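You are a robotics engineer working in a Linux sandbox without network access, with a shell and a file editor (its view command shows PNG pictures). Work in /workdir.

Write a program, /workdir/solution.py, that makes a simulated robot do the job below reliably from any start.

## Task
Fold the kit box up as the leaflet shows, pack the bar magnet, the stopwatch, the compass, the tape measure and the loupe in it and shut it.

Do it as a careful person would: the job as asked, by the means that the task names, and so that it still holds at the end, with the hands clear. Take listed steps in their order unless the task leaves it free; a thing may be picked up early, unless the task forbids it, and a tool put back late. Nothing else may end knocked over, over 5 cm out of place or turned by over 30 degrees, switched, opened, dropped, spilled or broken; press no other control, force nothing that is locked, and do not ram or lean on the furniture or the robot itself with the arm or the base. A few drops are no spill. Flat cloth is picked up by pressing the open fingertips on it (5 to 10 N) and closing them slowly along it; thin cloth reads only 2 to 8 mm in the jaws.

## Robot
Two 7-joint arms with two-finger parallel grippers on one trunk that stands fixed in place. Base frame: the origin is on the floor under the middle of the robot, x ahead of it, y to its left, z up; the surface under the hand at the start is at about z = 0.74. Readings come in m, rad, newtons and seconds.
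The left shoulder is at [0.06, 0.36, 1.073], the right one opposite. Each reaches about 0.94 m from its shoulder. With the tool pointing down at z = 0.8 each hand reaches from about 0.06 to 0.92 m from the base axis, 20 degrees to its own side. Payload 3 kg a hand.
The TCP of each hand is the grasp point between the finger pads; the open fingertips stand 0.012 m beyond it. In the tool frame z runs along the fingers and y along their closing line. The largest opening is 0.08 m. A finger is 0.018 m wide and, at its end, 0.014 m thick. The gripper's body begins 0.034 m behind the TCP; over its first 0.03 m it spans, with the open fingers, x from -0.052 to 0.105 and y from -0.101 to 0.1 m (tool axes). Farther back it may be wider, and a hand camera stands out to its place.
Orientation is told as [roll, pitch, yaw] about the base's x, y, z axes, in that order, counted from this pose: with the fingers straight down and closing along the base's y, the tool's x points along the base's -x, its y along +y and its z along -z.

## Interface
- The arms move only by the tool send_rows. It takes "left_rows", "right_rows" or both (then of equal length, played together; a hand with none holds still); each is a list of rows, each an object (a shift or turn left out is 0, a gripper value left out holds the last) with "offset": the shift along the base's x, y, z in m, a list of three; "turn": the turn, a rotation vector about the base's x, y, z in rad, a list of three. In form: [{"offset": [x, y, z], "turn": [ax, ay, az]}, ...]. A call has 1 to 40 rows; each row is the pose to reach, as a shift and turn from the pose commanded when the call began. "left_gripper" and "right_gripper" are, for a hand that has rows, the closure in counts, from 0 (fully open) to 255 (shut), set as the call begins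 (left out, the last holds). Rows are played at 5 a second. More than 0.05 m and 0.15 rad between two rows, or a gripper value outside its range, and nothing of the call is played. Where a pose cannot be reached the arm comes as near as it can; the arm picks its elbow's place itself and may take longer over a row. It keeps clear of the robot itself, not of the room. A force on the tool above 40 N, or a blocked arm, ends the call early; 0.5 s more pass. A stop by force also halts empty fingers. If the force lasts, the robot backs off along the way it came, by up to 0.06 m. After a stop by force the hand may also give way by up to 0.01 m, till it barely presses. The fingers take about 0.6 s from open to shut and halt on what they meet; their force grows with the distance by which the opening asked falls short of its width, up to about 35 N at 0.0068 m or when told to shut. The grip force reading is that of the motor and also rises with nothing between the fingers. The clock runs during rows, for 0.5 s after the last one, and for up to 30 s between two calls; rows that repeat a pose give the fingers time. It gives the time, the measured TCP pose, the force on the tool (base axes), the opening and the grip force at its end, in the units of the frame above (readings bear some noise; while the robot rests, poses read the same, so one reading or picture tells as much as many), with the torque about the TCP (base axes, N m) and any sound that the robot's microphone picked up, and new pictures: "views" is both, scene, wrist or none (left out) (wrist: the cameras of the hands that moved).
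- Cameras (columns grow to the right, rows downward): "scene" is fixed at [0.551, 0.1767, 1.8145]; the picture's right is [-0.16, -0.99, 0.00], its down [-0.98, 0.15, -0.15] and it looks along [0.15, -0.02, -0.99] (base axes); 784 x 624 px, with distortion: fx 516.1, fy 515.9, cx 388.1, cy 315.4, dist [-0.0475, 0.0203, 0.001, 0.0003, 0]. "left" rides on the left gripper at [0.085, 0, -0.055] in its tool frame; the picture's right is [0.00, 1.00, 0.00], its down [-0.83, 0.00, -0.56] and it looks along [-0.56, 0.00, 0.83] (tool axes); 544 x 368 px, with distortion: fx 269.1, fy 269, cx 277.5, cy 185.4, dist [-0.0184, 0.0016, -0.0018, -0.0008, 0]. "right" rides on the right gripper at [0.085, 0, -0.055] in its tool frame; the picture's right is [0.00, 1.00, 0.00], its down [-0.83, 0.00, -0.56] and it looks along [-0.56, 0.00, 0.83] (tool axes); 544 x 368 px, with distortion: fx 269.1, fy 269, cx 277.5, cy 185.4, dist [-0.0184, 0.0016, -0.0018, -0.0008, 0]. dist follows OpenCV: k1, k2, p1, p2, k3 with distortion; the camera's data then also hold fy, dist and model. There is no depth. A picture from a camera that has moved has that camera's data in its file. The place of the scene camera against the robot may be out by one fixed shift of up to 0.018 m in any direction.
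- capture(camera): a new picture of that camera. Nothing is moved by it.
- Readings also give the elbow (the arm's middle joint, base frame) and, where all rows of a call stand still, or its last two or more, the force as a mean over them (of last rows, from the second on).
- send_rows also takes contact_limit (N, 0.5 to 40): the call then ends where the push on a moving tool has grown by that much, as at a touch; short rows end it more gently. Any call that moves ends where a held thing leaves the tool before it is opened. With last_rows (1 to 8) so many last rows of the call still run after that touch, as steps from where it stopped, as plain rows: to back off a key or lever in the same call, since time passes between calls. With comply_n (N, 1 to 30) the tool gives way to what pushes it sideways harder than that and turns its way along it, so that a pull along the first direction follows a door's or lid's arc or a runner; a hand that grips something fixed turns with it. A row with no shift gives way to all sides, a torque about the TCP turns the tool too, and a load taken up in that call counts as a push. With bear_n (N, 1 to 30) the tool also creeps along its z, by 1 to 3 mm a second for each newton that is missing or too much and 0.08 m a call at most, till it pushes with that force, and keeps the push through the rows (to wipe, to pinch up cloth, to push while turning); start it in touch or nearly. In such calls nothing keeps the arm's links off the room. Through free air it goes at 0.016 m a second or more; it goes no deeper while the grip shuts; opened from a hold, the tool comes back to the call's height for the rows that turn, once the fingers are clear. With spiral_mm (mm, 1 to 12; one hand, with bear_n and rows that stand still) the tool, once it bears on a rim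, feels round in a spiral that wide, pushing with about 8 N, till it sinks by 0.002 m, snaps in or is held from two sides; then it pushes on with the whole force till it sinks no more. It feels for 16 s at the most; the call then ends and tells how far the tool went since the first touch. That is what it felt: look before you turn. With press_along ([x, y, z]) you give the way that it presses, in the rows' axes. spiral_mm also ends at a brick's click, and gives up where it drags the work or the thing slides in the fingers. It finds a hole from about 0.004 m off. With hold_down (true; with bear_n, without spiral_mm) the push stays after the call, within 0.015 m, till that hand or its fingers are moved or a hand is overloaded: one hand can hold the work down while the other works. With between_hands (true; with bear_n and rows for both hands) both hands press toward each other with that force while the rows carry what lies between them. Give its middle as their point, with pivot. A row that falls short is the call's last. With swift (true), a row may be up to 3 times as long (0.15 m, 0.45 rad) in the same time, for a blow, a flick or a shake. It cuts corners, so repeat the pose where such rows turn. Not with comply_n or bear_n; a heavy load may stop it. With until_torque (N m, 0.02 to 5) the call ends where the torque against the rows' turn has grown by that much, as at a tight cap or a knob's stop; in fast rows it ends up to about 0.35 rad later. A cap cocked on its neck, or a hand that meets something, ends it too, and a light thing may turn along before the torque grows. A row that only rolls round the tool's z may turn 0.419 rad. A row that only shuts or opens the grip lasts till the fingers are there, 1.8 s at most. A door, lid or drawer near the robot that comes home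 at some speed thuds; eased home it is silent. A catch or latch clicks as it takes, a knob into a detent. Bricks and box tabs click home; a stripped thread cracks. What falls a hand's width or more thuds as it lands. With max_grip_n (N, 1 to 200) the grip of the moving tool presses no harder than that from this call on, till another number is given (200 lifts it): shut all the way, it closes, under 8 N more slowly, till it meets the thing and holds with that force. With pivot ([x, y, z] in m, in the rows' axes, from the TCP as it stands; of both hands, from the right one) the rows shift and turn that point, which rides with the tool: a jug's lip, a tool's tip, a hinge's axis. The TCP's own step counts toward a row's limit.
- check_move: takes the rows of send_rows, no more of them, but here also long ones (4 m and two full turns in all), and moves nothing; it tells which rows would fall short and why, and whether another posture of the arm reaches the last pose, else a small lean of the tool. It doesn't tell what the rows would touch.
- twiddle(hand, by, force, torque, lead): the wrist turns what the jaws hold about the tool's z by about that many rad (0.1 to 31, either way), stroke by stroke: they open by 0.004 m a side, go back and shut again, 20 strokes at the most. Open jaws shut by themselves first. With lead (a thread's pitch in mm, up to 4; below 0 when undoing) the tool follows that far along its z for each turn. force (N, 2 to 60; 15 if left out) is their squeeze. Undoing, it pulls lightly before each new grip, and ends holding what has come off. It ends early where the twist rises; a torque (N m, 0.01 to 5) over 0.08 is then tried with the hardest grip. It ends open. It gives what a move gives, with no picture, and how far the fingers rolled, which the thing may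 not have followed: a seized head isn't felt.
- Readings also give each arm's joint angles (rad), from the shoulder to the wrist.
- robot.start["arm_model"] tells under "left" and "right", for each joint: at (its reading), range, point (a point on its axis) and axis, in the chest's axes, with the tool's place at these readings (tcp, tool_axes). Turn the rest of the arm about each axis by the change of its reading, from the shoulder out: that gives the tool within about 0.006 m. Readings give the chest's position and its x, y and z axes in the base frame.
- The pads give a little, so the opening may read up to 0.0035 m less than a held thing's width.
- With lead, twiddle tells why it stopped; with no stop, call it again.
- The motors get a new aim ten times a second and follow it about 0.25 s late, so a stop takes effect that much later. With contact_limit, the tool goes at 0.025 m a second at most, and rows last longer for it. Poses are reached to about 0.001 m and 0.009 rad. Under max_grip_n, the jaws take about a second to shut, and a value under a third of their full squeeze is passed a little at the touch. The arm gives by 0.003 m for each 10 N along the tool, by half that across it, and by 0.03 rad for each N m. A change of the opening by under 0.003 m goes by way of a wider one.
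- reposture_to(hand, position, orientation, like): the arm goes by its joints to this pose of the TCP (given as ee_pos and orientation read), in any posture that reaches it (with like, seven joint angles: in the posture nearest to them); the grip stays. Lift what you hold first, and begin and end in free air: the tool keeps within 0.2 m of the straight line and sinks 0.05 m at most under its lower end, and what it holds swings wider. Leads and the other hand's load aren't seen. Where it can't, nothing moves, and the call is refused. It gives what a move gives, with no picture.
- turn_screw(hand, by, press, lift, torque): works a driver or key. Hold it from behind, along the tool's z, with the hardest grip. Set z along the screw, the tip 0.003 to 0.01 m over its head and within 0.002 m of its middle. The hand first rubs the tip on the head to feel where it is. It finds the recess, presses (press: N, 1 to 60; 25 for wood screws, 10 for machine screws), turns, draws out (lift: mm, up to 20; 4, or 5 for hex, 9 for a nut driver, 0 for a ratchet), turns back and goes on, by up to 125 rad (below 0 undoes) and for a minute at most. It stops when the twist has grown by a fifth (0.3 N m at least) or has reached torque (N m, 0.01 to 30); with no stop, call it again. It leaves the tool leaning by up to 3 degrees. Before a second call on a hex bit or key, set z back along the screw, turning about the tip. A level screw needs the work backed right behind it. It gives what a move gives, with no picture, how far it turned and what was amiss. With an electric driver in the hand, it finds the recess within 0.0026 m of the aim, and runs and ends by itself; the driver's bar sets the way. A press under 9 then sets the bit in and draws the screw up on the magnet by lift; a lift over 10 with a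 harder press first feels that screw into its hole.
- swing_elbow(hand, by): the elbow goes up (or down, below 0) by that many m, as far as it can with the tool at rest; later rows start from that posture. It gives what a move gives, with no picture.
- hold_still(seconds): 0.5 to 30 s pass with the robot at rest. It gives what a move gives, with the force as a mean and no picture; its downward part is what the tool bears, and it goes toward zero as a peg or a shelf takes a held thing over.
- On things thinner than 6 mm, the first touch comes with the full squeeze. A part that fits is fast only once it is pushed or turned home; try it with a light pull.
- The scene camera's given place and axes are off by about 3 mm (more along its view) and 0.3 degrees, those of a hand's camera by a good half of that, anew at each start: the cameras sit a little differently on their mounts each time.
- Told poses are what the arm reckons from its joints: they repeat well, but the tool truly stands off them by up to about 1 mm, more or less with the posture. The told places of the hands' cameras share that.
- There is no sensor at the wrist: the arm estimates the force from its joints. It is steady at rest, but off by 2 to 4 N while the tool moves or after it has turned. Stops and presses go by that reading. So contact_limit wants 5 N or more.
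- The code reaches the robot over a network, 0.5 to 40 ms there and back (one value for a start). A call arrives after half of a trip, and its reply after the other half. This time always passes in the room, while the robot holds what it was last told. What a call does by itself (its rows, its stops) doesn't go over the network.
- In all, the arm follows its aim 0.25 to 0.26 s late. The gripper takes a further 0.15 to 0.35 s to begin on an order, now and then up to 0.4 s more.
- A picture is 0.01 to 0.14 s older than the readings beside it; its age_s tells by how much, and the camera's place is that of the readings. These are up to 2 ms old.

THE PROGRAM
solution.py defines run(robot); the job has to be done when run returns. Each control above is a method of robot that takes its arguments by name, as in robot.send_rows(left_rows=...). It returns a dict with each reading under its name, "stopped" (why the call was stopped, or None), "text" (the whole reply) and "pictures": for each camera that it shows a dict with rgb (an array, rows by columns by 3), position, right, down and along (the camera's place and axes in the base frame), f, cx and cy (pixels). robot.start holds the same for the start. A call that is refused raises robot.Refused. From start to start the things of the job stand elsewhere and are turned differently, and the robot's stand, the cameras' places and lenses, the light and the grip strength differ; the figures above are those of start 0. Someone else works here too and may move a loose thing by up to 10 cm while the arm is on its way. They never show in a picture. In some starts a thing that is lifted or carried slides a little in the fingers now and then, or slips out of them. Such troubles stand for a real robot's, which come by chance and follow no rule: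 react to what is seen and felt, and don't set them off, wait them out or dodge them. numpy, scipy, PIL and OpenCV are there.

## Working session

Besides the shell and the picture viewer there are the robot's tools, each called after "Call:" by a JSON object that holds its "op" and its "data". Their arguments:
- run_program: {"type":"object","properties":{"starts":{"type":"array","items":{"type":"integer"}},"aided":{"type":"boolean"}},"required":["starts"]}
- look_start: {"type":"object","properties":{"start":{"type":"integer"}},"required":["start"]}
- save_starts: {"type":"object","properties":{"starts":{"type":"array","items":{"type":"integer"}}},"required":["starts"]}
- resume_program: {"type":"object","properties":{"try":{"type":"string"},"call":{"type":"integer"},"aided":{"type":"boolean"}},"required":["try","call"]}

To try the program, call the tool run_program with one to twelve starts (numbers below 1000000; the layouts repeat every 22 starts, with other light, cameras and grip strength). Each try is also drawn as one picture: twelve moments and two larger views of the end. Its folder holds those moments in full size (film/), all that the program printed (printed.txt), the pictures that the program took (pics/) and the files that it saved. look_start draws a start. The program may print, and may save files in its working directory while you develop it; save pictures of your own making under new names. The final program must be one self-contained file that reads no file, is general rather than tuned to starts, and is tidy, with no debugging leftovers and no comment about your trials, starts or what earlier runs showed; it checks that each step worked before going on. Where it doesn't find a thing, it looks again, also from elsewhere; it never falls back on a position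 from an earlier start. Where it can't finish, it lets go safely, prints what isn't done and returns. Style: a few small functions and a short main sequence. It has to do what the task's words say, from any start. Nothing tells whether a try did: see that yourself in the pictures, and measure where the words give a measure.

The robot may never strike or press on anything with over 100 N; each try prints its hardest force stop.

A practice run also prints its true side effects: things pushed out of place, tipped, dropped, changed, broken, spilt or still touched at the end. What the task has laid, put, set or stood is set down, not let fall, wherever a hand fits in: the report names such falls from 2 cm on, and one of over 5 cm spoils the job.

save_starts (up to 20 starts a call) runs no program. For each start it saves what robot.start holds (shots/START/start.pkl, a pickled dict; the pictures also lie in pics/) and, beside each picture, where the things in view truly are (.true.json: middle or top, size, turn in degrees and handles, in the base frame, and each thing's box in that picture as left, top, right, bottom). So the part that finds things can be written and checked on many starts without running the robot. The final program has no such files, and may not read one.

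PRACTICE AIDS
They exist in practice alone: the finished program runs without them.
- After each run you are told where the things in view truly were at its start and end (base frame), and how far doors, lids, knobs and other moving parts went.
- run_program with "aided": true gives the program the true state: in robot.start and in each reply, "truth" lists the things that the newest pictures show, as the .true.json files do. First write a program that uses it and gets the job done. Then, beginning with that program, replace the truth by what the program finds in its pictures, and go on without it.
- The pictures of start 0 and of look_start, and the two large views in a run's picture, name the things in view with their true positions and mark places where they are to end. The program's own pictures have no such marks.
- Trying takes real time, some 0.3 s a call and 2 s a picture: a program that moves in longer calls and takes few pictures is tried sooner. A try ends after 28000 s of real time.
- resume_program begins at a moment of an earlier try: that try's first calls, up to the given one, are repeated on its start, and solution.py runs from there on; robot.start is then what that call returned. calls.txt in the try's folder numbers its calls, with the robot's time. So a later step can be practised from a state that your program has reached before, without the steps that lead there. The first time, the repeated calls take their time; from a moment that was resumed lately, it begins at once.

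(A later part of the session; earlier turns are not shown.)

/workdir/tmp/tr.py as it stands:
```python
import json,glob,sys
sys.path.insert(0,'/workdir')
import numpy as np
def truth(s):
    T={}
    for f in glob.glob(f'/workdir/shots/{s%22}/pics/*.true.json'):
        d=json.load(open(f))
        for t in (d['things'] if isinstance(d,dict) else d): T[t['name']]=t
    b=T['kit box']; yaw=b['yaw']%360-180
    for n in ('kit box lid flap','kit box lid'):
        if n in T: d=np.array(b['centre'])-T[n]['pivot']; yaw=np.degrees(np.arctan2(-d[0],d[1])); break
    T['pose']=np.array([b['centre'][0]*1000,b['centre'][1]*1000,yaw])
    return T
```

Call:
{"op": "run_program", "data": {"starts": [136,137,138,139,140,141,142,143]}}

```text
start 136: the program ran to its end; ended at 1014 s after 521 calls; force stops 0; side effects: none; picture: runs/059_start136/film.png
truly, at the start (base frame, m): kit box middle [0.681, 0.04, 0.741], turned 174.0 degrees; bar magnet middle [0.755, 0.369, 0.748], turned -99.0 degrees; kit box inside top [0.681, 0.038, 0.743], turned 174.0 degrees; stopwatch middle [0.874, -0.354, 0.748], turned -131.0 degrees; compass middle [0.657, 0.314, 0.748], turned -120.0 degrees; tape measure middle [0.818, 0.326, 0.749], turned -73.0 degrees; loupe middle [0.76, -0.351, 0.751], turned -38.0 degrees; kit box lid flap middle [0.649, -0.265, 0.741], turned to 0.0 degrees (shut 90.0, open 0.0); kit box lid middle [0.659, -0.168, 0.741], turned to 0.0 degrees (shut 90.0, open 0.0); kit box right lid wing middle [0.558, -0.161, 0.741], turned to 0.0 degrees (shut 90.0, open 0.0); kit box left lid wing middle [0.76, -0.182, 0.741], turned to 0.0 degrees (shut 90.0, open 0.0); kit box right front ear middle [0.581, 0.158, 0.741], turned to -0.0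 degrees (shut 90.0, open 0.0); kit box back wall middle [0.67, -0.067, 0.741], turned to -0.0 degrees (shut 90.0, open 0.0); kit box right back ear middle [0.559, -0.055, 0.741], turned to 0.0 degrees (shut 90.0, open 0.0); kit box left back ear middle [0.781, -0.078, 0.741], turned to 0.0 degrees (shut 90.0, open 0.0); kit box inner wall middle [0.698, 0.203, 0.741], turned to -0.0 degrees (shut 90.0, open 0.0)
truly, at the end (base frame, m): kit box middle [0.629, 0.042, 0.741], turned 180.0 degrees; kit box wall top middle [0.629, 0.12, 0.793], turned to 88.9 degrees (shut 90.0, open 0.0); kit box lid flap middle [0.629, 0.112, 0.772], turned to 87.3 degrees (shut 90.0, open 0.0); kit box front wall middle [0.629, 0.123, 0.767], turned to 89.4 degrees (shut 90.0, open 0.0); kit box right front ear middle [0.571, 0.12, 0.767], turned to 89.6 degrees (shut 90.0, open 0.0); kit box inner wall middle [0.629, 0.116, 0.768], turned to 90.3 degrees (shut 90.0, open 0.0); kit box lid middle [0.629, 0.034, 0.793], turned to 92.4 degrees (shut 90.0, open 0.0); kit box back wall middle [0.629, -0.041, 0.767], turned to 87.5 degrees (shut 90.0, open 0.0); kit box right lid wing middle [0.547, 0.038, 0.773], turned to 91.7 degrees (shut 90.0, open 0.0); kit box right back ear middle [0.571, -0.037, 0.767], turned to 89.5 degrees (shut 90.0, open 0.0); kit box right side middle [0.542, 0.042, 0.767], turned to 89.3 degrees (shut 90.0, open 0.0); kit box left lid wing middle [0.71, 0.038, 0.773], turned to 91.4 degrees (shut 90.0, open 0.0); kit box left side middle [0.716, 0.042, 0.767], turned to 89.6 degrees (shut 90.0, open 0.0)
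truly, parts that move: kit box lid flap turns from 90 (shut) to 0 (open) degrees: 0 at the start, 0 to 135.8 on the way, 87.3 at the end; kit box lid turns from 90 (shut) to 0 (open) degrees: 0 at the start, -3.3 to 92.4 on the way, 92.4 at the end; kit box right lid wing turns from 90 (shut) to 0 (open) degrees: 0 at the start, 0 to 157.4 on the way, 91.7 at the end; kit box left lid wing turns from 90 (shut) to 0 (open) degrees: 0 at the start, 0 to 156.8 on the way, 91.4 at the end; kit box right front ear turns from 90 (shut) to 0 (open) degrees: -0 at the start, -32.1 to 159.5 on the way, 89.6 at the end; kit box back wall turns from 90 (shut) to 0 (open) degrees: -0 at the start, -0.3 to 90.5 on the way, 87.5 at the end; kit box right back ear turns from 90 (shut) to 0 (open) degrees: 0 at the start, -32 to 157.3 on the way, 89.5 at the end; kit box left back ear turns from 90 (shut) to 0 (open) degrees: 0 at the start, -27.9 to 160.1 on the way, 90.1 at the end
the stopwatch is no longer where it was
The box is folded, packed and shut.

start 137: the program ran to its end; ended at 950 s after 470 calls; force stops 0; side effects: none; picture: runs/059_start137/film.png
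truly, at the start (base frame, m): kit box middle [0.694, 0.028, 0.741], turned -176.0 degrees; bar magnet middle [0.753, 0.335, 0.748], turned -102.0 degrees; kit box inside top [0.694, 0.026, 0.743], turned -176.0 degrees; stopwatch middle [0.807, -0.347, 0.748], turned -135.0 degrees; compass middle [0.661, 0.327, 0.748], turned -113.0 degrees; tape measure middle [0.922, 0.268, 0.749], turned -78.0 degrees; loupe middle [0.698, -0.374, 0.751], turned -48.0 degrees; kit box right front ear middle [0.574, 0.126, 0.741], turned to -0.0 degrees (shut 90.0, open 0.0); kit box inner wall middle [0.681, 0.192, 0.741], turned to -0.0 degrees (shut 90.0, open 0.0); kit box wall top middle [0.684, 0.163, 0.741], turned to -0.0 degrees (shut 90.0, open 0.0); kit box right lid wing middle [0.609, -0.192, 0.741], turned to 0.0 degrees (shut 90.0, open 0.0); kit box front wall middle [0.686, 0.135, 0.741], turned to -0.0 degrees (shut 90.0, open 0.0); kit box right back ear middle [0.591, -0.087, 0.741], turned to 0.0 degrees (shut 90.0, open 0.0); kit box right side middle [0.582, 0.019, 0.741], turned to 0.0 degrees (shut 90.0, open 0.0); kit box lid middle [0.711, -0.181, 0.741], turned to 0.0 degrees (shut 90.0, open 0.0); kit box lid flap middle [0.718, -0.278, 0.741], turned to 0.0 degrees (shut 90.0, open 0.0)
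truly, at the end (base frame, m): kit box middle [0.628, 0.042, 0.741], turned -180.0 degrees; kit box wall top middle [0.628, 0.121, 0.793], turned to 88.9 degrees (shut 90.0, open 0.0); kit box lid flap middle [0.628, 0.112, 0.772], turned to 87.3 degrees (shut 90.0, open 0.0); kit box front wall middle [0.628, 0.124, 0.767], turned to 89.4 degrees (shut 90.0, open 0.0); kit box right front ear middle [0.571, 0.12, 0.767], turned to 89.6 degrees (shut 90.0, open 0.0); kit box inner wall middle [0.628, 0.117, 0.768], turned to 90.3 degrees (shut 90.0, open 0.0); kit box lid middle [0.628, 0.035, 0.793], turned to 92.4 degrees (shut 90.0, open 0.0); kit box back wall middle [0.629, -0.04, 0.767], turned to 87.5 degrees (shut 90.0, open 0.0); kit box right lid wing middle [0.547, 0.038, 0.773], turned to 91.3 degrees (shut 90.0, open 0.0); kit box right back ear middle [0.57, -0.036, 0.767], turned to 89.5 degrees (shut 90.0, open 0.0); kit box right side middle [0.541, 0.042, 0.767], turned to 89.3 degrees (shut 90.0, open 0.0); kit box left side middle [0.715, 0.043, 0.767], turned to 89.8 degrees (shut 90.0, open 0.0)
truly, parts that move: kit box right front ear turns from 90 (shut) to 0 (open) degrees: -0 at the start, -27.9 to 157.8 on the way, 89.6 at the end; kit box inner wall turns from 90 (shut) to 0 (open) degrees: -0 at the start, -0 to 107.6 on the way, 90.3 at the end; kit box wall top turns from 90 (shut) to 0 (open) degrees: -0 at the start, -0.4 to 96.5 on the way, 88.9 at the end; kit box right lid wing turns from 90 (shut) to 0 (open) degrees: 0 at the start, 0 to 156.7 on the way, 91.3 at the end; kit box front wall turns from 90 (shut) to 0 (open) degrees: -0 at the start, -0 to 91.2 on the way, 89.4 at the end; kit box right back ear turns from 90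 (shut) to 0 (open) degrees: 0 at the start, -27.9 to 157.9 on the way, 89.5 at the end; kit box right side turns from 90 (shut) to 0 (open) degrees: 0 at the start, 0 to 146.9 on the way, 89.3 at the end; kit box lid turns from 90 (shut) to 0 (open) degrees: 0 at the start, -3.2 to 92.4 on the way, 92.4 at the end
The box is folded, packed and shut.

start 138: the program ran to its end; ended at 1004 s after 513 calls; force stops 0; side effects: none; picture: runs/059_start138/film.png
truly, at the start (base frame, m): kit box middle [0.717, 0.088, 0.741], turned -178.0 degrees; bar magnet middle [0.731, 0.341, 0.748], turned -70.0 degrees; kit box inside top [0.717, 0.086, 0.743], turned -178.0 degrees; stopwatch middle [0.769, -0.331, 0.748], turned -119.0 degrees; compass middle [0.573, 0.32, 0.748], turned -89.0 degrees; tape measure middle [0.843, 0.273, 0.749], turned -89.0 degrees; loupe middle [0.672, -0.316, 0.751], turned -76.0 degrees; kit box right front ear middle [0.602, 0.193, 0.741], turned to -0.0 degrees (shut 90.0, open 0.0); kit box inner wall middle [0.712, 0.253, 0.741], turned to -0.0 degrees (shut 90.0, open 0.0); kit box lid flap middle [0.725, -0.218, 0.741], turned to 0.0 degrees (shut 90.0, open 0.0); kit box wall top middle [0.713, 0.224, 0.741], turned to -0.0 degrees (shut 90.0, open 0.0); kit box right lid wing middle [0.621, -0.127, 0.741], turned to 0.0 degrees (shut 90.0, open 0.0); kit box front wall middle [0.714, 0.195, 0.741], turned to -0.0 degrees (shut 90.0, open 0.0); kit box lid middle [0.722, -0.121, 0.741], turned to 0.0 degrees (shut 90.0, open 0.0); kit box right side middle [0.605, 0.085, 0.741], turned to 0.0 degrees (shut 90.0, open 0.0); kit box left lid wing middle [0.824, -0.122, 0.741], turned to 0.0 degrees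 (shut 90.0, open 0.0)
truly, at the end (base frame, m): kit box middle [0.628, 0.043, 0.741], turned 180.0 degrees; kit box wall top middle [0.628, 0.122, 0.793], turned to 89.3 degrees (shut 90.0, open 0.0); kit box lid flap middle [0.628, 0.113, 0.772], turned to 87.3 degrees (shut 90.0, open 0.0); kit box front wall middle [0.628, 0.125, 0.767], turned to 89.4 degrees (shut 90.0, open 0.0); kit box right front ear middle [0.57, 0.122, 0.767], turned to 89.6 degrees (shut 90.0, open 0.0); kit box inner wall middle [0.628, 0.118, 0.767], turned to 89.9 degrees (shut 90.0, open 0.0); kit box lid middle [0.628, 0.036, 0.793], turned to 92.4 degrees (shut 90.0, open 0.0); kit box right lid wing middle [0.546, 0.039, 0.773], turned to 91.6 degrees (shut 90.0, open 0.0); kit box back wall middle [0.628, -0.04, 0.767], turned to 87.5 degrees (shut 90.0, open 0.0); kit box right back ear middle [0.569, -0.035, 0.767], turned to 89.5 degrees (shut 90.0, open 0.0); kit box right side middle [0.541, 0.043, 0.767], turned to 89.3 degrees (shut 90.0, open 0.0); kit box left lid wing middle [0.708, 0.039, 0.773], turned to 93.3 degrees (shut 90.0, open 0.0); kit box left side middle [0.714, 0.043, 0.767], turned to 89.6 degrees (shut 90.0, open 0.0)
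truly, parts that move: kit box right front ear turns from 90 (shut) to 0 (open) degrees: -0 at the start, -31.1 to 156.8 on the way, 89.6 at the end; kit box inner wall turns from 90 (shut) to 0 (open) degrees: -0 at the start, -0 to 108.9 on the way, 89.9 at the end; kit box lid flap turns from 90 (shut) to 0 (open) degrees: 0 at the start, 0 to 135.6 on the way, 87.3 at the end; kit box wall top turns from 90 (shut) to 0 (open) degrees: -0 at the start, -0.3 to 97 on the way, 89.3 at the end; kit box right lid wing turns from 90 (shut) to 0 (open) degrees: 0 at the start, 0 to 156.7 on the way, 91.6 at the end; kit box front wall turns from 90 (shut) to 0 (open) degrees: -0 at the start, -0 to 91.1 on the way, 89.4 at the end; kit box lid turns from 90 (shut) to 0 (open) degrees: 0 at the start, -3.2 to 92.4 on the way, 92.4 at the end; kit box right side turns from 90 (shut) to 0 (open) degrees: 0 at the start, 0 to 147.5 on the way, 89.3 at the end
the tape measure is out of reach
The box is folded, packed and shut.

start 139: the program ran to its end; ended at 953 s after 469 calls; force stops 0; side effects: none; picture: runs/059_start139/film.png
truly, at the start (base frame, m): kit box middle [0.697, 0.08, 0.741], turned -178.0 degrees; bar magnet middle [0.74, 0.335, 0.748], turned -73.0 degrees; kit box inside top [0.697, 0.078, 0.743], turned -178.0 degrees; stopwatch middle [0.851, -0.272, 0.748], turned -109.0 degrees; compass middle [0.573, 0.317, 0.748], turned -77.0 degrees; tape measure middle [0.83, 0.262, 0.749], turned -102.0 degrees; loupe middle [0.819, -0.369, 0.751], turned -72.0 degrees; kit box right lid wing middle [0.603, -0.136, 0.741], turned to 0.0 degrees (shut 90.0, open 0.0); kit box lid middle [0.704, -0.129, 0.741], turned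 to 0.0 degrees (shut 90.0, open 0.0); kit box lid flap middle [0.708, -0.227, 0.741], turned to 0.0 degrees (shut 90.0, open 0.0); kit box right back ear middle [0.589, -0.031, 0.741], turned to 0.0 degrees (shut 90.0, open 0.0); kit box back wall middle [0.701, -0.027, 0.741], turned to -0.0 degrees (shut 90.0, open 0.0); kit box right front ear middle [0.581, 0.183, 0.741], turned to -0.0 degrees (shut 90.0, open 0.0); kit box left lid wing middle [0.806, -0.129, 0.741], turned to 0.0 degrees (shut 90.0, open 0.0); kit box inner wall middle [0.691, 0.244, 0.741], turned to -0.0 degrees (shut 90.0, open 0.0); kit box wall top middle [0.692, 0.216, 0.741], turned to -0.0 degrees (shut 90.0, open 0.0)
truly, at the end (base frame, m): kit box middle [0.63, 0.041, 0.741], turned -180.0 degrees; kit box wall top middle [0.63, 0.12, 0.793], turned to 89.8 degrees (shut 90.0, open 0.0); kit box lid flap middle [0.63, 0.111, 0.771], turned to 87.2 degrees (shut 90.0, open 0.0); kit box front wall middle [0.63, 0.123, 0.767], turned to 89.4 degrees (shut 90.0, open 0.0); kit box right front ear middle [0.572, 0.119, 0.767], turned to 89.6 degrees (shut 90.0, open 0.0); kit box inner wall middle [0.63, 0.116, 0.767], turned to 89.4 degrees (shut 90.0, open 0.0); kit box lid middle [0.63, 0.034, 0.792], turned to 92.4 degrees (shut 90.0, open 0.0); kit box back wall middle [0.63, -0.042, 0.767], turned to 87.5 degrees (shut 90.0, open 0.0); kit box right lid wing middle [0.549, 0.037, 0.773], turned to 92.9 degrees (shut 90.0, open 0.0); kit box right back ear middle [0.572, -0.037, 0.767], turned to 89.6 degrees (shut 90.0, open 0.0); kit box right side middle [0.543, 0.041, 0.767], turned to 89.3 degrees (shut 90.0, open 0.0); kit box left lid wing middle [0.711, 0.037, 0.773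], turned to 92.4 degrees (shut 90.0, open 0.0); kit box left side middle [0.717, 0.041, 0.767], turned to 89.6 degrees (shut 90.0, open 0.0); box leaflet middle [0.997, 0.12, 0.873], turned -85.0 degrees
truly, parts that move: kit box right lid wing turns from 90 (shut) to 0 (open) degrees: 0 at the start, 0 to 159.2 on the way, 92.9 at the end; kit box lid turns from 90 (shut) to 0 (open) degrees: 0 at the start, -3.2 to 92.5 on the way, 92.4 at the end; kit box lid flap turns from 90 (shut) to 0 (open) degrees: 0 at the start, 0 to 136.2 on the way, 87.2 at the end; kit box right back ear turns from 90 (shut) to 0 (open) degrees: 0 at the start, -36.1 to 157.7 on the way, 89.6 at the end; kit box back wall turns from 90 (shut) to 0 (open) degrees: -0 at the start, -0.1 to 90.5 on the way, 87.5 at the end; kit box right front ear turns from 90 (shut) to 0 (open) degrees: -0 at the start, -36.1 to 156 on the way, 89.6 at the end; kit box left lid wing turns from 90 (shut) to 0 (open) degrees: 0 at the start, 0 to 158.5 on the way, 92.4 at the end; kit box inner wall turns from 90 (shut) to 0 (open) degrees: -0 at the start, -0 to 108.8 on the way, 89.4 at the end
The box is folded, packed and shut.

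start 140: the program ran to its end; ended at 977 s after 493 calls; force stops 0; side effects: none; picture: runs/059_start140/film.png
truly, at the start (base frame, m): kit box middle [0.693, 0.056, 0.741], turned 179.0 degrees; bar magnet middle [0.762, 0.382, 0.748], turned -75.0 degrees; kit box inside top [0.692, 0.054, 0.743], turned 179.0 degrees; stopwatch middle [0.824, -0.341, 0.748], turned -112.0 degrees; compass middle [0.67, 0.29, 0.748], turned -102.0 degrees; tape measure middle [0.838, 0.339, 0.749], turned -60.0 degrees; loupe middle [0.606, -0.323, 0.751], turned -55.0 degrees; kit box right lid wing middle [0.587, -0.155, 0.741], turned to 0.0 degrees (shut 90.0, open 0.0); kit box right back ear middle [0.578, -0.049, 0.741], turned to 0.0 degrees (shut 90.0, open 0.0); kit box lid middle [0.688, -0.153, 0.741], turned to 0.0 degrees (shut 90.0, open 0.0); kit box back wall middle [0.69, -0.051, 0.741], turned to -0.0 degrees (shut 90.0, open 0.0); kit box lid flap middle [0.686, -0.251, 0.741], turned to 0.0 degrees (shut 90.0, open 0.0); kit box right front ear middle [0.583, 0.166, 0.741], turned to -0.0 degrees (shut 90.0, open 0.0); kit box right side middle [0.58, 0.058, 0.741], turned to 0.0 degrees (shut 90.0, open 0.0); kit box inner wall middle [0.696, 0.22, 0.741], turned to -0.0 degrees (shut 90.0, open 0.0); kit box wall top middle [0.695, 0.192, 0.741], turned to -0.0 degrees (shut 90.0, open 0.0)
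truly, at the end (base frame, m): kit box middle [0.628, 0.04, 0.741], turned -180.0 degrees; kit box wall top middle [0.628, 0.119, 0.793], turned to 88.3 degrees (shut 90.0, open 0.0); kit box lid flap middle [0.628, 0.11, 0.772], turned to 87.3 degrees (shut 90.0, open 0.0); kit box front wall middle [0.628, 0.122, 0.767], turned to 89.4 degrees (shut 90.0, open 0.0); kit box right front ear middle [0.57, 0.118, 0.767], turned to 89.6 degrees (shut 90.0, open 0.0); kit box inner wall middle [0.628, 0.115, 0.768], turned to 90.9 degrees (shut 90.0, open 0.0); kit box lid middle [0.628, 0.033, 0.793], turned to 92.4 degrees (shut 90.0, open 0.0); kit box back wall middle [0.629, -0.043, 0.767], turned to 87.5 degrees (shut 90.0, open 0.0); kit box right lid wing middle [0.547, 0.036, 0.773], turned to 91.1 degrees (shut 90.0, open 0.0); kit box right back ear middle [0.57, -0.039, 0.767], turned to 89.5 degrees (shut 90.0, open 0.0); kit box right side middle [0.541, 0.04, 0.767], turned to 89.3 degrees (shut 90.0, open 0.0); kit box left lid wing middle [0.71, 0.036, 0.773], turned to 92.3 degrees (shut 90.0, open 0.0); kit box left side middle [0.715, 0.04, 0.767], turned to 89.6 degrees (shut 90.0, open 0.0)
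truly, parts that move: kit box right lid wing turns from 90 (shut) to 0 (open) degrees: 0 at the start, 0 to 156.6 on the way, 91.1 at the end; kit box right back ear turns from 90 (shut) to 0 (open) degrees: 0 at the start, -27.9 to 157.8 on the way, 89.5 at the end; kit box lid turns from 90 (shut) to 0 (open) degrees: 0 at the start, -3.3 to 92.4 on the way, 92.4 at the end; kit box back wall turns from 90 (shut) to 0 (open) degrees: -0 at the start, -0.3 to 90.5 on the way, 87.5 at the end; kit box lid flap turns from 90 (shut) to 0 (open) degrees: 0 at the start, 0 to 134.7 on the way, 87.3 at the end; kit box right front ear turns from 90 (shut) to 0 (open) degrees: -0 at the start, -28 to 157 on the way, 89.6 at the end; kit box right side turns from 90 (shut) to 0 (open) degrees: 0 at the start, 0 to 146.9 on the way, 89.3 at the end; kit box inner wall turns from 90 (shut) to 0 (open) degrees: -0 at the start, -0 to 109.2 on the way, 90.9 at the end
the loupe is no longer where it was
The box is folded, packed and shut.

start 141: the program ran to its end; ended at 1479 s after 816 calls; force stops 0; side effects: none; picture: runs/059_start141/film.png
truly, at the start (base frame, m): kit box middle [0.699, 0.079, 0.741], turned 179.0 degrees; bar magnet middle [0.763, 0.375, 0.748], turned -99.0 degrees; kit box inside top [0.699, 0.078, 0.743], turned 179.0 degrees; stopwatch middle [0.776, -0.359, 0.748], turned -105.0 degrees; compass middle [0.674, 0.325, 0.748], turned -105.0 degrees; tape measure middle [0.839, 0.357, 0.749], turned -98.0 degrees; loupe middle [0.601, -0.317, 0.751], turned -47.0 degrees; kit box right lid wing middle [0.595, -0.132, 0.741], turned to 0.0 degrees (shut 90.0, open 0.0); kit box right front ear middle [0.588,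 0.188, 0.741], turned to -0.0 degrees (shut 90.0, open 0.0); kit box right back ear middle [0.586, -0.026, 0.741], turned to 0.0 degrees (shut 90.0, open 0.0); kit box lid flap middle [0.696, -0.227, 0.741], turned to 0.0 degrees (shut 90.0, open 0.0); kit box lid middle [0.697, -0.13, 0.741], turned to 0.0 degrees (shut 90.0, open 0.0); kit box inner wall middle [0.701, 0.244, 0.741], turned to -0.0 degrees (shut 90.0, open 0.0); kit box right side middle [0.587, 0.081, 0.741], turned to 0.0 degrees (shut 90.0, open 0.0); kit box wall top middle [0.7, 0.215, 0.741], turned to -0.0 degrees (shut 90.0, open 0.0); kit box front wall middle [0.7, 0.187, 0.741], turned to -0.0 degrees (shut 90.0, open 0.0)
truly, at the end (base frame, m): kit box middle [0.629, 0.04, 0.741], turned -180.0 degrees; bar magnet middle [0.779, 0.421, 0.748], turned -102.0 degrees; kit box inside top [0.629, 0.039, 0.743], turned -180.0 degrees; stopwatch middle [0.776, -0.359, 0.748], turned -105.0 degrees; compass middle [0.674, 0.325, 0.748], turned -105.0 degrees; tape measure middle [0.839, 0.357, 0.749], turned -98.0 degrees; loupe middle [0.597, -0.34, 0.751], turned -48.0 degrees; kit box lid flap middle [0.63, -0.249, 0.77], turned to 78.2 degrees (shut 90.0, open 0.0); kit box wall top middle [0.629, 0.119, 0.793], turned to 89.7 degrees (shut 90.0, open 0.0); kit box right lid wing middle [0.548, -0.172, 0.766], turned to 91.9 degrees (shut 90.0, open 0.0); kit box front wall middle [0.629, 0.122, 0.767], turned to 89.4 degrees (shut 90.0, open 0.0); kit box inner wall middle [0.629, 0.115, 0.767], turned to 89.5 degrees (shut 90.0, open 0.0); kit box left lid wing middle [0.711, -0.171, 0.766], turned to 93.5 degrees (shut 90.0, open 0.0); kit box lid middle [0.63, -0.169, 0.747],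 turned to -1.0 degrees (shut 90.0, open 0.0); kit box right back ear middle [0.571, -0.038, 0.767], turned to 90.8 degrees (shut 90.0, open 0.0); kit box right side middle [0.542, 0.04, 0.767], turned to 89.2 degrees (shut 90.0, open 0.0)
truly, parts that move: kit box right lid wing turns from 90 (shut) to 0 (open) degrees: 0 at the start, 0 to 157.4 on the way, 91.9 at the end; kit box right front ear turns from 90 (shut) to 0 (open) degrees: -0 at the start, -28.7 to 156.8 on the way, 89.6 at the end; kit box right back ear turns from 90 (shut) to 0 (open) degrees: 0 at the start, -28.7 to 157.5 on the way, 90.8 at the end; kit box lid flap turns from 90 (shut) to 0 (open) degrees: 0 at the start, 0 to 135 on the way, 78.2 at the end; kit box lid turns from 90 (shut) to 0 (open) degrees: 0 at the start, -3.2 to 0.2 on the way, -1 at the end; kit box inner wall turns from 90 (shut) to 0 (open) degrees: -0 at the start, -0 to 110.3 on the way, 89.5 at the end; kit box right side turns from 90 (shut) to 0 (open) degrees: 0 at the start, 0 to 147.1 on the way, 89.2 at the end; kit box wall top turns from 90 (shut) to 0 (open) degrees: -0 at the start, -0.3 to 97.2 on the way, 89.7 at the end
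the grip on the bar magnet missed
Could not pack the five things: it did not work in 24 tries.
Not done: pack the five things; stand the lid up; shut the lid

start 142: the program ran to its end; ended at 928 s after 465 calls; force stops 0; side effects: none; picture: runs/059_start142/film.png
truly, at the start (base frame, m): kit box middle [0.694, 0.067, 0.741], turned -177.0 degrees; bar magnet middle [0.724, 0.358, 0.748], turned -79.0 degrees; kit box inside top [0.694, 0.065, 0.743], turned -177.0 degrees; stopwatch middle [0.835, -0.349, 0.748], turned -106.0 degrees; compass middle [0.58, 0.293, 0.748], turned -55.0 degrees; tape measure middle [0.891, 0.333, 0.749], turned -111.0 degrees; loupe middle [0.649, -0.335, 0.751], turned -51.0 degrees; kit box inner wall middle [0.685, 0.231, 0.741], turned to -0.0 degrees (shut 90.0, open 0.0); kit box wall top middle [0.686, 0.203, 0.741], turned to -0.0 degrees (shut 90.0, open 0.0); kit box right front ear middle [0.576, 0.168, 0.741], turned to -0.0 degrees (shut 90.0, open 0.0); kit box front wall middle [0.688, 0.174, 0.741], turned to -0.0 degrees (shut 90.0, open 0.0); kit box right lid wing middle [0.603, -0.151, 0.741], turned to 0.0 degrees (shut 90.0, open 0.0); kit box left front ear middle [0.8, 0.18, 0.741], turned to -0.0 degrees (shut 90.0, open 0.0); kit box right back ear middle [0.587, -0.046, 0.741], turned to 0.0 degrees (shut 90.0, open 0.0); kit box right side middle [0.581, 0.061, 0.741], turned to 0.0 degrees (shut 90.0, open 0.0); kit box lid middle [0.705, -0.142, 0.741], turned to 0.0 degrees (shut 90.0, open 0.0)
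truly, at the end (base frame, m): kit box middle [0.628, 0.042, 0.741], turned -180.0 degrees; kit box wall top middle [0.628, 0.121, 0.793], turned to 89.8 degrees (shut 90.0, open 0.0); kit box lid flap middle [0.628, 0.112, 0.772], turned to 87.2 degrees (shut 90.0, open 0.0); kit box front wall middle [0.628, 0.124, 0.767], turned to 89.4 degrees (shut 90.0, open 0.0); kit box right front ear middle [0.57, 0.12, 0.767], turned to 89.6 degrees (shut 90.0, open 0.0); kit box inner wall middle [0.628, 0.117, 0.767], turned to 89.4 degrees (shut 90.0, open 0.0); kit box lid middle [0.628, 0.035, 0.793], turned to 92.4 degrees (shut 90.0, open 0.0); kit box right lid wing middle [0.547, 0.038, 0.773], turned to 91.2 degrees (shut 90.0, open 0.0); kit box back wall middle [0.629, -0.041, 0.767], turned to 87.5 degrees (shut 90.0, open 0.0); kit box right back ear middle [0.57, -0.037, 0.767], turned to 89.4 degrees (shut 90.0, open 0.0); kit box right side middle [0.541, 0.042, 0.767], turned to 89.3 degrees (shut 90.0, open 0.0); kit box left side middle [0.715, 0.042, 0.767], turned to 89.6 degrees (shut 90.0, open 0.0)
truly, parts that move: kit box inner wall turns from 90 (shut) to 0 (open) degrees: -0 at the start, -0 to 108 on the way, 89.4 at the end; kit box wall top turns from 90 (shut) to 0 (open) degrees: -0 at the start, -0.3 to 97.1 on the way, 89.8 at the end; kit box right front ear turns from 90 (shut) to 0 (open) degrees: -0 at the start, -32.8 to 156.2 on the way, 89.6 at the end; kit box front wall turns from 90 (shut) to 0 (open) degrees: -0 at the start, -0 to 91.2 on the way, 89.4 at the end; kit box right lid wing turns from 90 (shut) to 0 (open) degrees: 0 at the start, 0 to 156.6 on the way, 91.2 at the end; kit box left front ear turns from 90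 (shut) to 0 (open) degrees: -0 at the start, -27.9 to 157.7 on the way, 89.6 at the end; kit box right back ear turns from 90 (shut) to 0 (open) degrees: 0 at the start, -32.7 to 156.7 on the way, 89.4 at the end; kit box right side turns from 90 (shut) to 0 (open) degrees: 0 at the start, 0 to 148 on the way, 89.3 at the end
The box is folded, packed and shut.

start 143: the program ran to its end; ended at 1035 s after 518 calls; force stops 1, the hardest at 40 N; side effects: none; picture: runs/059_start143/film.png
truly, at the start (base frame, m): kit box middle [0.694, 0.059, 0.741], turned -163.0 degrees; bar magnet middle [0.743, 0.332, 0.748], turned -111.0 degrees; kit box inside top [0.694, 0.058, 0.743], turned -163.0 degrees; stopwatch middle [0.801, -0.338, 0.748], turned -136.0 degrees; compass middle [0.585, 0.278, 0.748], turned -102.0 degrees; tape measure middle [0.835, 0.226, 0.749], turned -77.0 degrees; loupe middle [0.682, -0.3, 0.751], turned -51.0 degrees; kit box right lid wing middle [0.659, -0.174, 0.741], turned to 0.0 degrees (shut 90.0, open 0.0); kit box right back ear middle [0.618, -0.075, 0.741], turned to 0.0 degrees (shut 90.0, open 0.0); kit box lid middle [0.755, -0.141, 0.741], turned to 0.0 degrees (shut 90.0, open 0.0); kit box lid flap middle [0.783, -0.234, 0.741], turned to 0.0 degrees (shut 90.0, open 0.0); kit box back wall middle [0.725, -0.043, 0.741], turned to -0.0 degrees (shut 90.0, open 0.0); kit box right side middle [0.587, 0.027, 0.741], turned to 0.0 degrees (shut 90.0, open 0.0); kit box right front ear middle [0.555, 0.129, 0.741], turned to -0.0 degrees (shut 90.0, open 0.0); kit box inner wall middle [0.646, 0.217, 0.741], turned to -0.0 degrees (shut 90.0, open 0.0); kit box wall top middle [0.654, 0.19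, 0.741], turned to -0.0 degrees (shut 90.0, open 0.0)
truly, at the end (base frame, m): kit box middle [0.629, 0.042, 0.741], turned -179.0 degrees; kit box wall top middle [0.628, 0.12, 0.793], turned to 89.0 degrees (shut 90.0, open 0.0); kit box lid flap middle [0.628, 0.112, 0.772], turned to 87.3 degrees (shut 90.0, open 0.0); kit box front wall middle [0.628, 0.124, 0.767], turned to 89.4 degrees (shut 90.0, open 0.0); kit box right front ear middle [0.57, 0.12, 0.767], turned to 89.6 degrees (shut 90.0, open 0.0); kit box inner wall middle [0.628, 0.116, 0.767], turned to 90.2 degrees (shut 90.0, open 0.0); kit box lid middle [0.629, 0.035, 0.793], turned to 92.4 degrees (shut 90.0, open 0.0); kit box back wall middle [0.629, -0.041, 0.767], turned to 87.5 degrees (shut 90.0, open 0.0); kit box right lid wing middle [0.548, 0.037, 0.773], turned to 92.4 degrees (shut 90.0, open 0.0); kit box right back ear middle [0.571, -0.037, 0.767], turned to 89.7 degrees (shut 90.0, open 0.0); kit box right side middle [0.542, 0.041, 0.767], turned to 89.3 degrees (shut 90.0, open 0.0); kit box left lid wing middle [0.711, 0.039, 0.773], turned to 90.2 degrees (shut 90.0, open 0.0); kit box left side middle [0.715, 0.043, 0.767], turned to 89.8 degrees (shut 90.0, open 0.0)
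truly, parts that move: kit box right lid wing turns from 90 (shut) to 0 (open) degrees: 0 at the start, 0 to 158.3 on the way, 92.4 at the end; kit box right back ear turns from 90 (shut) to 0 (open) degrees: 0 at the start, -27.9 to 158.2 on the way, 89.7 at the end; kit box lid turns from 90 (shut) to 0 (open) degrees: 0 at the start, -3.2 to 92.4 on the way, 92.4 at the end; kit box lid flap turns from 90 (shut) to 0 (open) degrees: 0 at the start, 0 to 136.6 on the way, 87.3 at the end; kit box back wall turns from 90 (shut) to 0 (open) degrees: -0 at the start, -0.2 to 90.5 on the way, 87.5 at the end; kit box right side turns from 90 (shut) to 0 (open) degrees: 0 at the start, 0 to 146.6 on the way, 89.3 at the end; kit box right front ear turns from 90 (shut) to 0 (open) degrees: -0 at the start, -27.9 to 155.3 on the way, 89.6 at the end; kit box inner wall turns from 90 (shut) to 0 (open) degrees: -0 at the start, -0 to 107.8 on the way, 90.2 at the end
stopped in row 4 (left hand): the force on the tool passed its limit at 40 N (the readings are from after the stop); the commanded pose is now the measured one
the tape measure is out of reach
The box is folded, packed and shut.
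```

```bash
cd /workdir; cp solution.py tmp/sol_059.py; ls runs/059_start141 runs/059_start141/pics | head -100; cat runs/059_start141/printed.txt; sed -n 1,5p runs/059_start141/calls.txt | cut -c1-300
```

```text
runs/059_start141:
calls.txt
film
film.png
pics
printed.txt
solution.py

runs/059_start141/pics:
000_left.json
000_left.png
000_right.json
000_right.png
000_scene.json
000_scene.png
005_left.json
005_left.png
006_right.json
006_right.png
010_left.json
010_left.png
015_left.json
015_left.png
023_right.json
023_right.png
028_right.json
028_right.png
034_left.json
034_left.png
035_right.json
035_right.png
041_left.json
041_left.png
042_right.json
042_right.png
048_left.json
048_left.png
049_right.json
049_right.png
055_right.json
055_right.png
072_left.json
072_left.png
073_right.json
073_right.png
079_left.json
079_left.png
080_right.json
080_right.png
087_left.json
087_left.png
095_left.json
095_left.png
096_right.json
096_right.png
103_left.json
103_left.png
110_left.json
110_left.png
111_right.json
111_right.png
148_left.json
148_left.png
149_right.json
149_right.png
168_left.json
168_left.png
169_right.json
169_right.png
202_left.json
202_left.png
203_right.json
203_right.png
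235_left.json
235_left.png
236_right.json
236_right.png
278_left.json
278_left.png
279_right.json
279_right.png
305_left.json
305_left.png
306_right.json
306_right.png
329_left.json
329_left.png
330_right.json
330_right.png
359_left.json
359_left.png
360_right.json
360_right.png
372_left.json
372_left.png
373_right.json
373_right.png
378_left.json
378_left.png
379_right.json
the grip on the bar magnet missed
Could not pack the five things: it did not work in 24 tries.
Not done: pack the five things; stand the lid up; shut the lid
1 1.8 s send_rows
2 2.8 s reposture_to
3 3.5 s reposture_to
4 4.5 s hold_still
5 4.5 s capture
```

View /workdir/runs/059_start141/film.png

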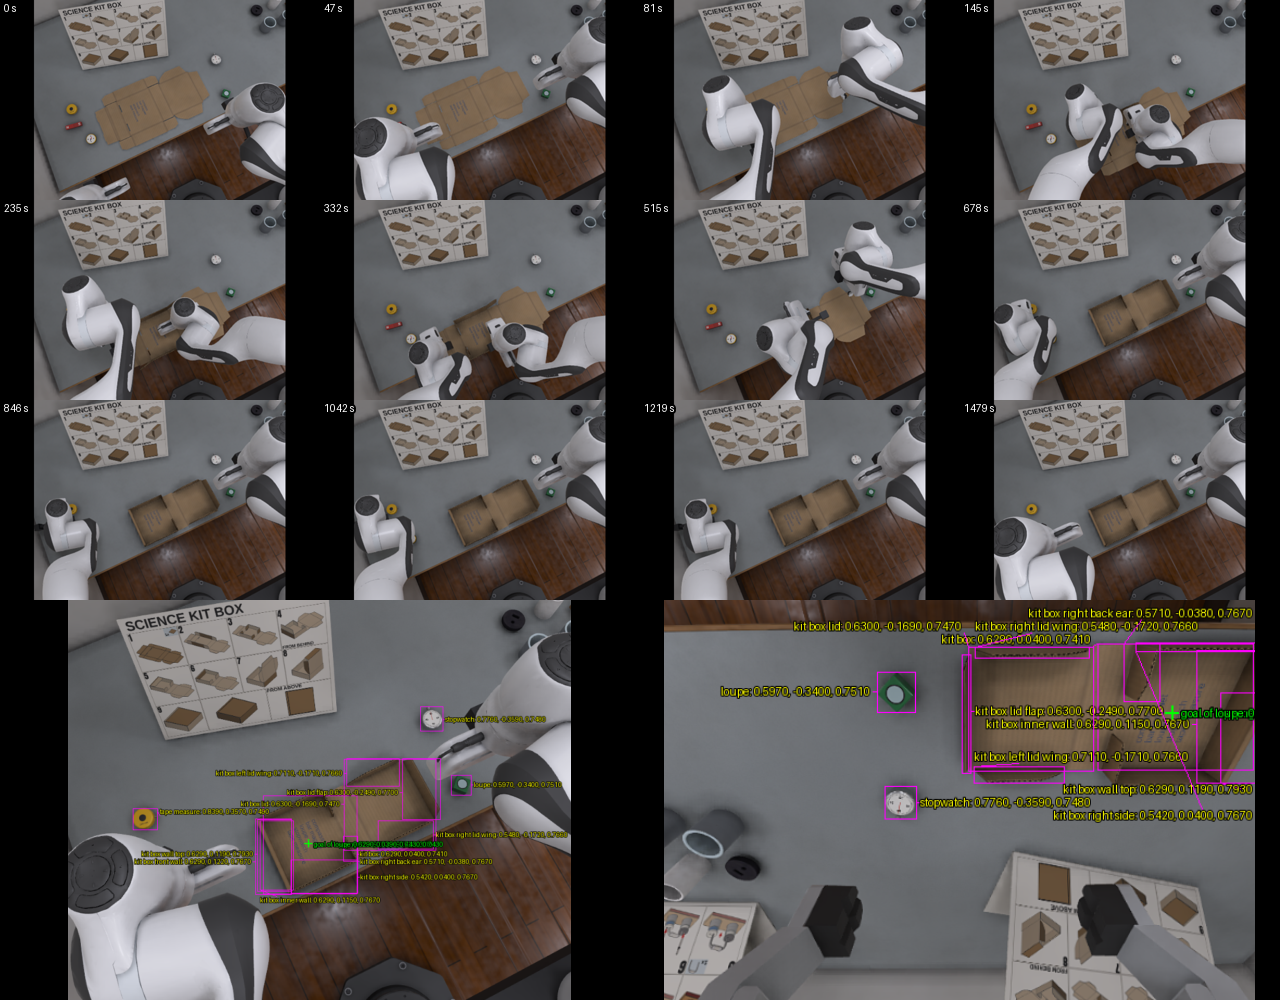

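```bash
cd /workdir && sed -n 370,440p runs/059_start141/calls.txt | tr '\n' ';'; echo; ls runs/059_start141/pics | grep json | sed -n 30,70p | tr '\n' ' '; echo; cat tmp/vt.py; cat tmp/t8.py; cat dbg.py
```

```text
370 719.8 s send_rows;371 721.5 s send_rows;372 723.0 s send_rows;373 724.5 s send_rows;374 729.8 s send_rows;375 730.5 s reposture_to;376 731.6 s hold_still;377 731.6 s capture;378 731.6 s capture;379 732.4 s check_move;380 732.6 s check_move;381 736.5 s send_rows;382 738.1 s send_rows;383 739.2 s hold_still;384 739.2 s capture;385 739.3 s check_move;386 741.1 s send_rows;387 746.4 s send_rows;388 748.4 s send_rows;389 753.4 s send_rows;390 755.3 s send_rows;391 756.8 s send_rows;392 758.4 s send_rows;393 763.1 s send_rows;394 763.8 s reposture_to;395 764.8 s hold_still;396 764.8 s capture;397 764.9 s capture;398 765.7 s check_move;399 765.9 s check_move;400 769.9 s send_rows;401 771.4 s send_rows;402 772.5 s hold_still;403 772.5 s capture;404 772.6 s check_move;405 774.4 s send_rows;406 779.7 s send_rows;407 781.6 s send_rows;408 786.7 s send_rows;409 788.6 s send_rows;410 790.1 s send_rows;411 791.8 s send_rows;412 796.5 s send_rows;413 797.3 s reposture_to;414 798.3 s hold_still;415 798.3 s capture;416 798.3 s capture;417 799.1 s check_move;418 799.2 s check_move;419 803.1 s send_rows;420 804.7 s send_rows;421 805.7 s hold_still;422 805.7 s capture;423 805.8 s check_move;424 807.7 s send_rows;425 813.0 s send_rows;426 814.9 s send_rows;427 820.0 s send_rows;428 821.9 s send_rows;429 823.4 s send_rows;430 825.0 s send_rows;431 829.6 s send_rows;432 830.3 s reposture_to;433 831.3 s hold_still;434 831.3 s capture;435 831.4 s capture;436 832.1 s check_move;437 832.3 s check_move;438 836.3 s send_rows;439 837.8 s send_rows;440 838.8 s hold_still;
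169_right.json 202_left.json 203_right.json 235_left.json 236_right.json 278_left.json 279_right.json 305_left.json 306_right.json 329_left.json 330_right.json 359_left.json 360_right.json 372_left.json 373_right.json 378_left.json 379_right.json 384_left.json 385_right.json 391_left.json 407_left.json 408_right.json 414_left.json 427_left.json 428_right.json 434_left.json 447_left.json 448_right.json 454_left.json 467_left.json 468_right.json 474_left.json 486_left.json 487_right.json 493_left.json 507_left.json 508_right.json 514_left.json 528_left.json 529_right.json 535_left.json 
from tr import *
from lib import load
exec(''.join(open(f'/workdir/src/{n}.py').read() for n in ('a_head','b_model','c_see')))
np.set_printoptions(precision=1,suppress=True,linewidth=200)
def view(f):
    p=load(f); C=np.array([p['right'],p['down'],p['along']]).T
    tool=C@np.array([[0,1,0],[-0.829,0,-0.559],[-0.559,0,0.829]]); tcp=np.array(p['position'])*1000-(0,0,740)-tool@(85,0,-55)
    v=View(p,(tcp+12*tool[:,2],tool),np.zeros(3)); v.rgb=cv2.undistort(p['rgb'],np.array([[p['f'],0,p['cx']],[0,p['fy'],p['cy']],[0,0,1]]),np.array(p['dist'],float)); return v
def show(v,frame,folds):
    im=v.rgb[:,:,::-1].copy(); m=np.repeat(((v.card(520)+1)*127).astype(np.uint8)[...,None],3,2)
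    for c,n in box_faces(frame,folds).values():
        for i in (im,m): cv2.polylines(i,[(v.pixels(c)*16).astype(np.int32)],True,(0,255,0),1,cv2.LINE_AA,4)
    return im,m
import sys,glob,os; sys.path.insert(0,'/workdir')
exec(open('/workdir/tmp/vt.py').read())
exec(''.join(open(f'/workdir/src/{n}.py').read() for n in ('d_move','e_plan','f_pack')))
from multiprocessing import Pool
def one(d):
    al=sorted(glob.glob('/workdir/runs/'+d+'/pics/*_left.png')+glob.glob('/workdir/runs/'+d+'/pics/*_right.png'))
    al=[a for a in al if not os.path.basename(a).startswith('000')]
    vs=[view(al[6]),view(al[7])]
    e=find_edge(vs); fr,fo,fit=find_box(vs,e,{}); sp=find_things(vs,fr,THINGS)
    class R: pass
    r=R(); r.spots=sp; r.box=fr; r.folds={}
    sh=Rig.shapes(r)
    cl=find_clutter(vs,e,sh)
    # plan view
    pts=np.moveaxis(np.indices(GRID[:2] + (1,))[..., 0], 0, -1) * CELL + CORNER
    im=np.zeros(GRID[:2]+(3,),np.float32); w=np.zeros(GRID[:2]+(1,),np.float32)
    for v in vs:
        c=v.sample(v.clear,pts)[...,None]; im+=c*np.dstack([v.sample(v.rgb[...,k],pts) for k in (2,1,0)]); w+=c
    im=(im/np.maximum(w,1e-3)).astype(np.uint8)
    b=np.uint8(cl>0); edge=b-cv2.erode(b,np.ones((3,3)))
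    im[edge>0]=(0,0,255)
    im=np.flip(im,(0,1))[40:330].copy()
    cv2.putText(im,d,(5,280),0,0.5,(0,255,255),1)
    return im
if __name__=='__main__':
    ims=Pool(4).map(one,sys.argv[1:])
    while len(ims)%3: ims.append(ims[0]*0)
    cv2.imwrite('/workdir/tmp/s.png',np.vstack([np.hstack(ims[i:i+3]) for i in range(0,len(ims),3)]))


# ======================= DEBUG HARNESS (never in the final file)
import zlib as _zlib, json as _json, time as _time
import builtins as _b
def print(*a):
    with open('log.txt','a') as o: _b.print(*a,file=o)
    if not str(a[0]).startswith(('  ','==')): _b.print(str(a[0])[:110],*a[1:])
np.set_printoptions(precision=1, suppress=True, linewidth=220)
_TRUE={'near side':'right side','far side':'left side','near front ear':'right front ear','far front ear':'left front ear','near back ear':'right back ear','far back ear':'left back ear','front':'front wall','top':'wall top','inner':'inner wall','back':'back wall','lid':'lid','near wing':'right lid wing','far wing':'left lid wing','flap':'lid flap'}
_SH=lambda n:''.join(w[0] for w in n.split()).upper() if ' ' in n else n[:3]
class _Spy:
    def __init__(s,r): s.r=r; s.n=0; s.T={}; s.start=r.start; s.Refused=r.Refused; s.t=0; s.emax=0
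    def __getattr__(s,k):
        f=getattr(s.r,k)
        def g(**kw):
            s.n+=1
            try: o=f(**kw)
            except s.r.Refused as e: print('   REFUSED',s.n,k,str(e)[:300]); raise
            s.t=o.get('time',s.t)
            if k=='capture':
                tr=o.get('truth') or []
                for t in (tr['things'] if isinstance(tr,dict) else tr): s.T[t['name']]=t
            else:
                s.T={}
                if k!='check_move':
                    with open('trace.txt','a') as tf: tf.write(_json.dumps(dict(n=s.n,k=k,kw=kw,**{a:o[a] for a in o if a.endswith(('joint angles','elbow','ee_pos','orientation'))}),default=lambda v:np.asarray(v).tolist())+'\n')
                else:
                    if 'every row' not in o['text']: print('   check',s.n,o['text'][:200])
                    return o
                odd=[l[:200] for l in o['text'].split('\n') if not l.startswith(('time','left_','right_','chest','left joints','right joints','stops so far','truth')) and 'as much as was asked' not in l]
                s.emax=max(getattr(s,'emax',0),o['left_elbow'][1])
                if k=='swing_elbow': print('   swing',s.n,o['left_elbow'])
                if odd: print('   !',s.n,k,odd)
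                if o['left_elbow'][1]>0.43: print('   ! elbow',s.n,o['left_elbow'])
                if VERBOSE and k=='send_rows': print('    ',s.n,' | '.join(f"{h[0]} {np.array(o[h+'_ee_pos'])*1000-(0,0,740)} F{np.array(o[h+'_wrist_force'])} g{o[h+'_finger_gap']*1000:.1f}" for h in HANDS if h+'_rows' in kw))
            return o
        return g
def _true_frame(T):
    b=T.get('kit box')
    if not b or 'centre' not in b: return None
    return vec(b['centre'][0]*1000,b['centre'][1]*1000,b['yaw']%360-180)
_fit_box=find_box
def find_box(*a,**k):
    out=_fit_box(*a,**k); _fit_box.last=out[2]; return out
_see=Rig.see_box
def _see_box(self,views,free):
    ok=_see(self,views,free); T=self.robot.T; tf=_true_frame(T)
    tr={n:T['kit box '+m]['now'] for n,m in _TRUE.items() if 'kit box '+m in T and 'now' in T['kit box '+m]}
    print(f"  see {self.robot.n} elb {self.reply['left_elbow'][1]:.2f} fit {_fit_box.last:.2f} box {self.box}",('err %s tilt %s'%(self.box-tf,T['kit box'].get('tilt')) if tf is not None else ''),' '.join(f"{_SH(n)}={self.folds[n]:.0f}" for n in free),'| true',' '.join(f"{_SH(n)}={a:.0f}" for n,a in tr.items() if abs(a)>1) if free else '')
    return ok
Rig.see_box=_see_box
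_find_things=find_things
def find_things(views,frame,names):
    out=_find_things(views,frame,names); T=_SPY.T
    def err(n):
        if n not in out: return 'MISSING'
        if n in T and 'centre' in T[n]:
            d=out[n][:2]-np.array(T[n]['centre'][:2])*1000; return f"({out[n][0]:.0f},{out[n][1]:.0f}) e{d[0]:.0f},{d[1]:.0f}"
        return f"({out[n][0]:.0f},{out[n][1]:.0f})"
    print('  things',_SPY.n,' '.join(f"{n[:4]}{err(n)}" for n in names)); return out
_carry=carry
def carry(rig,hand,shape,space,goal):
    print('  carry',rig.robot.n,hand,rig.pose(hand),f'gap {rig.gap(hand):.1f} ->',goal,'box',unplace(rig.box,goal[:3])[:2])
    ok=_carry(rig,hand,shape,space,goal); print('   arrived',ok,rig.pose(hand),f'gap {rig.gap(hand):.1f}') if not ok else 0; return ok
_run=run
def run(robot):
    global _SPY,Rig,STEPS
    _SPY=_Spy(robot); _Rig=Rig; allsteps=STEPS
    def make(r):
        rig=_Rig(r)
        if RESUME:
            rig.edge=RESUME['edge']; rig.box=vec(*RESUME['box']); rig.frame=vec(*RESUME['frame']); rig.folds=RESUME['folds']; rig.clicks=RESUME['clicks']
            rig.mount={h:vec(*m) for h,m in RESUME['mount'].items()}; rig.spots={n:vec(*p) for n,p in RESUME['spots'].items()}; _SPY.n=RESUME['call']; rig.clutter=np.frombuffer(_zlib.decompress(bytes.fromhex(RESUME['clutter'])),np.uint8).reshape(GRID[:2]) if RESUME['clutter'] else None
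        return rig
    Rig=make
    def wrap_step(i,what,f):
        def g(rig):
            print(f'== {i} {what} (call {_SPY.n}, t={_SPY.t:.0f}) emax {getattr(_SPY,"emax",0):.3f}'); _SPY.emax=0
            if rig.box is not None:
                with open('states.txt','a') as o: o.write(_json.dumps(dict(step=i,call=_SPY.n,edge=float(rig.edge),box=list(map(float,rig.box)),frame=list(map(float,rig.frame)),folds={k:float(v) for k,v in rig.folds.items()},clicks=rig.clicks,clutter=_zlib.compress(rig.clutter.tobytes(),9).hex() if rig.clutter is not None else None,mount={h:list(map(float,m)) for h,m in rig.mount.items()},spots={n:list(map(float,p)) for n,p in rig.spots.items()}))+'\n')
            ok=f(rig)
            if i==0: print('  edge',rig.edge,'mount',rig.mount)
            return ok
        return g
    STEPS=[(w,wrap_step(i,w,f),*n) for i,(w,f,*n) in enumerate(allsteps)][(RESUME['step'] if RESUME else 0):STOP]
    _run(_SPY)
    print('END t',_SPY.t,getattr(_SPY,'emax',0))
```

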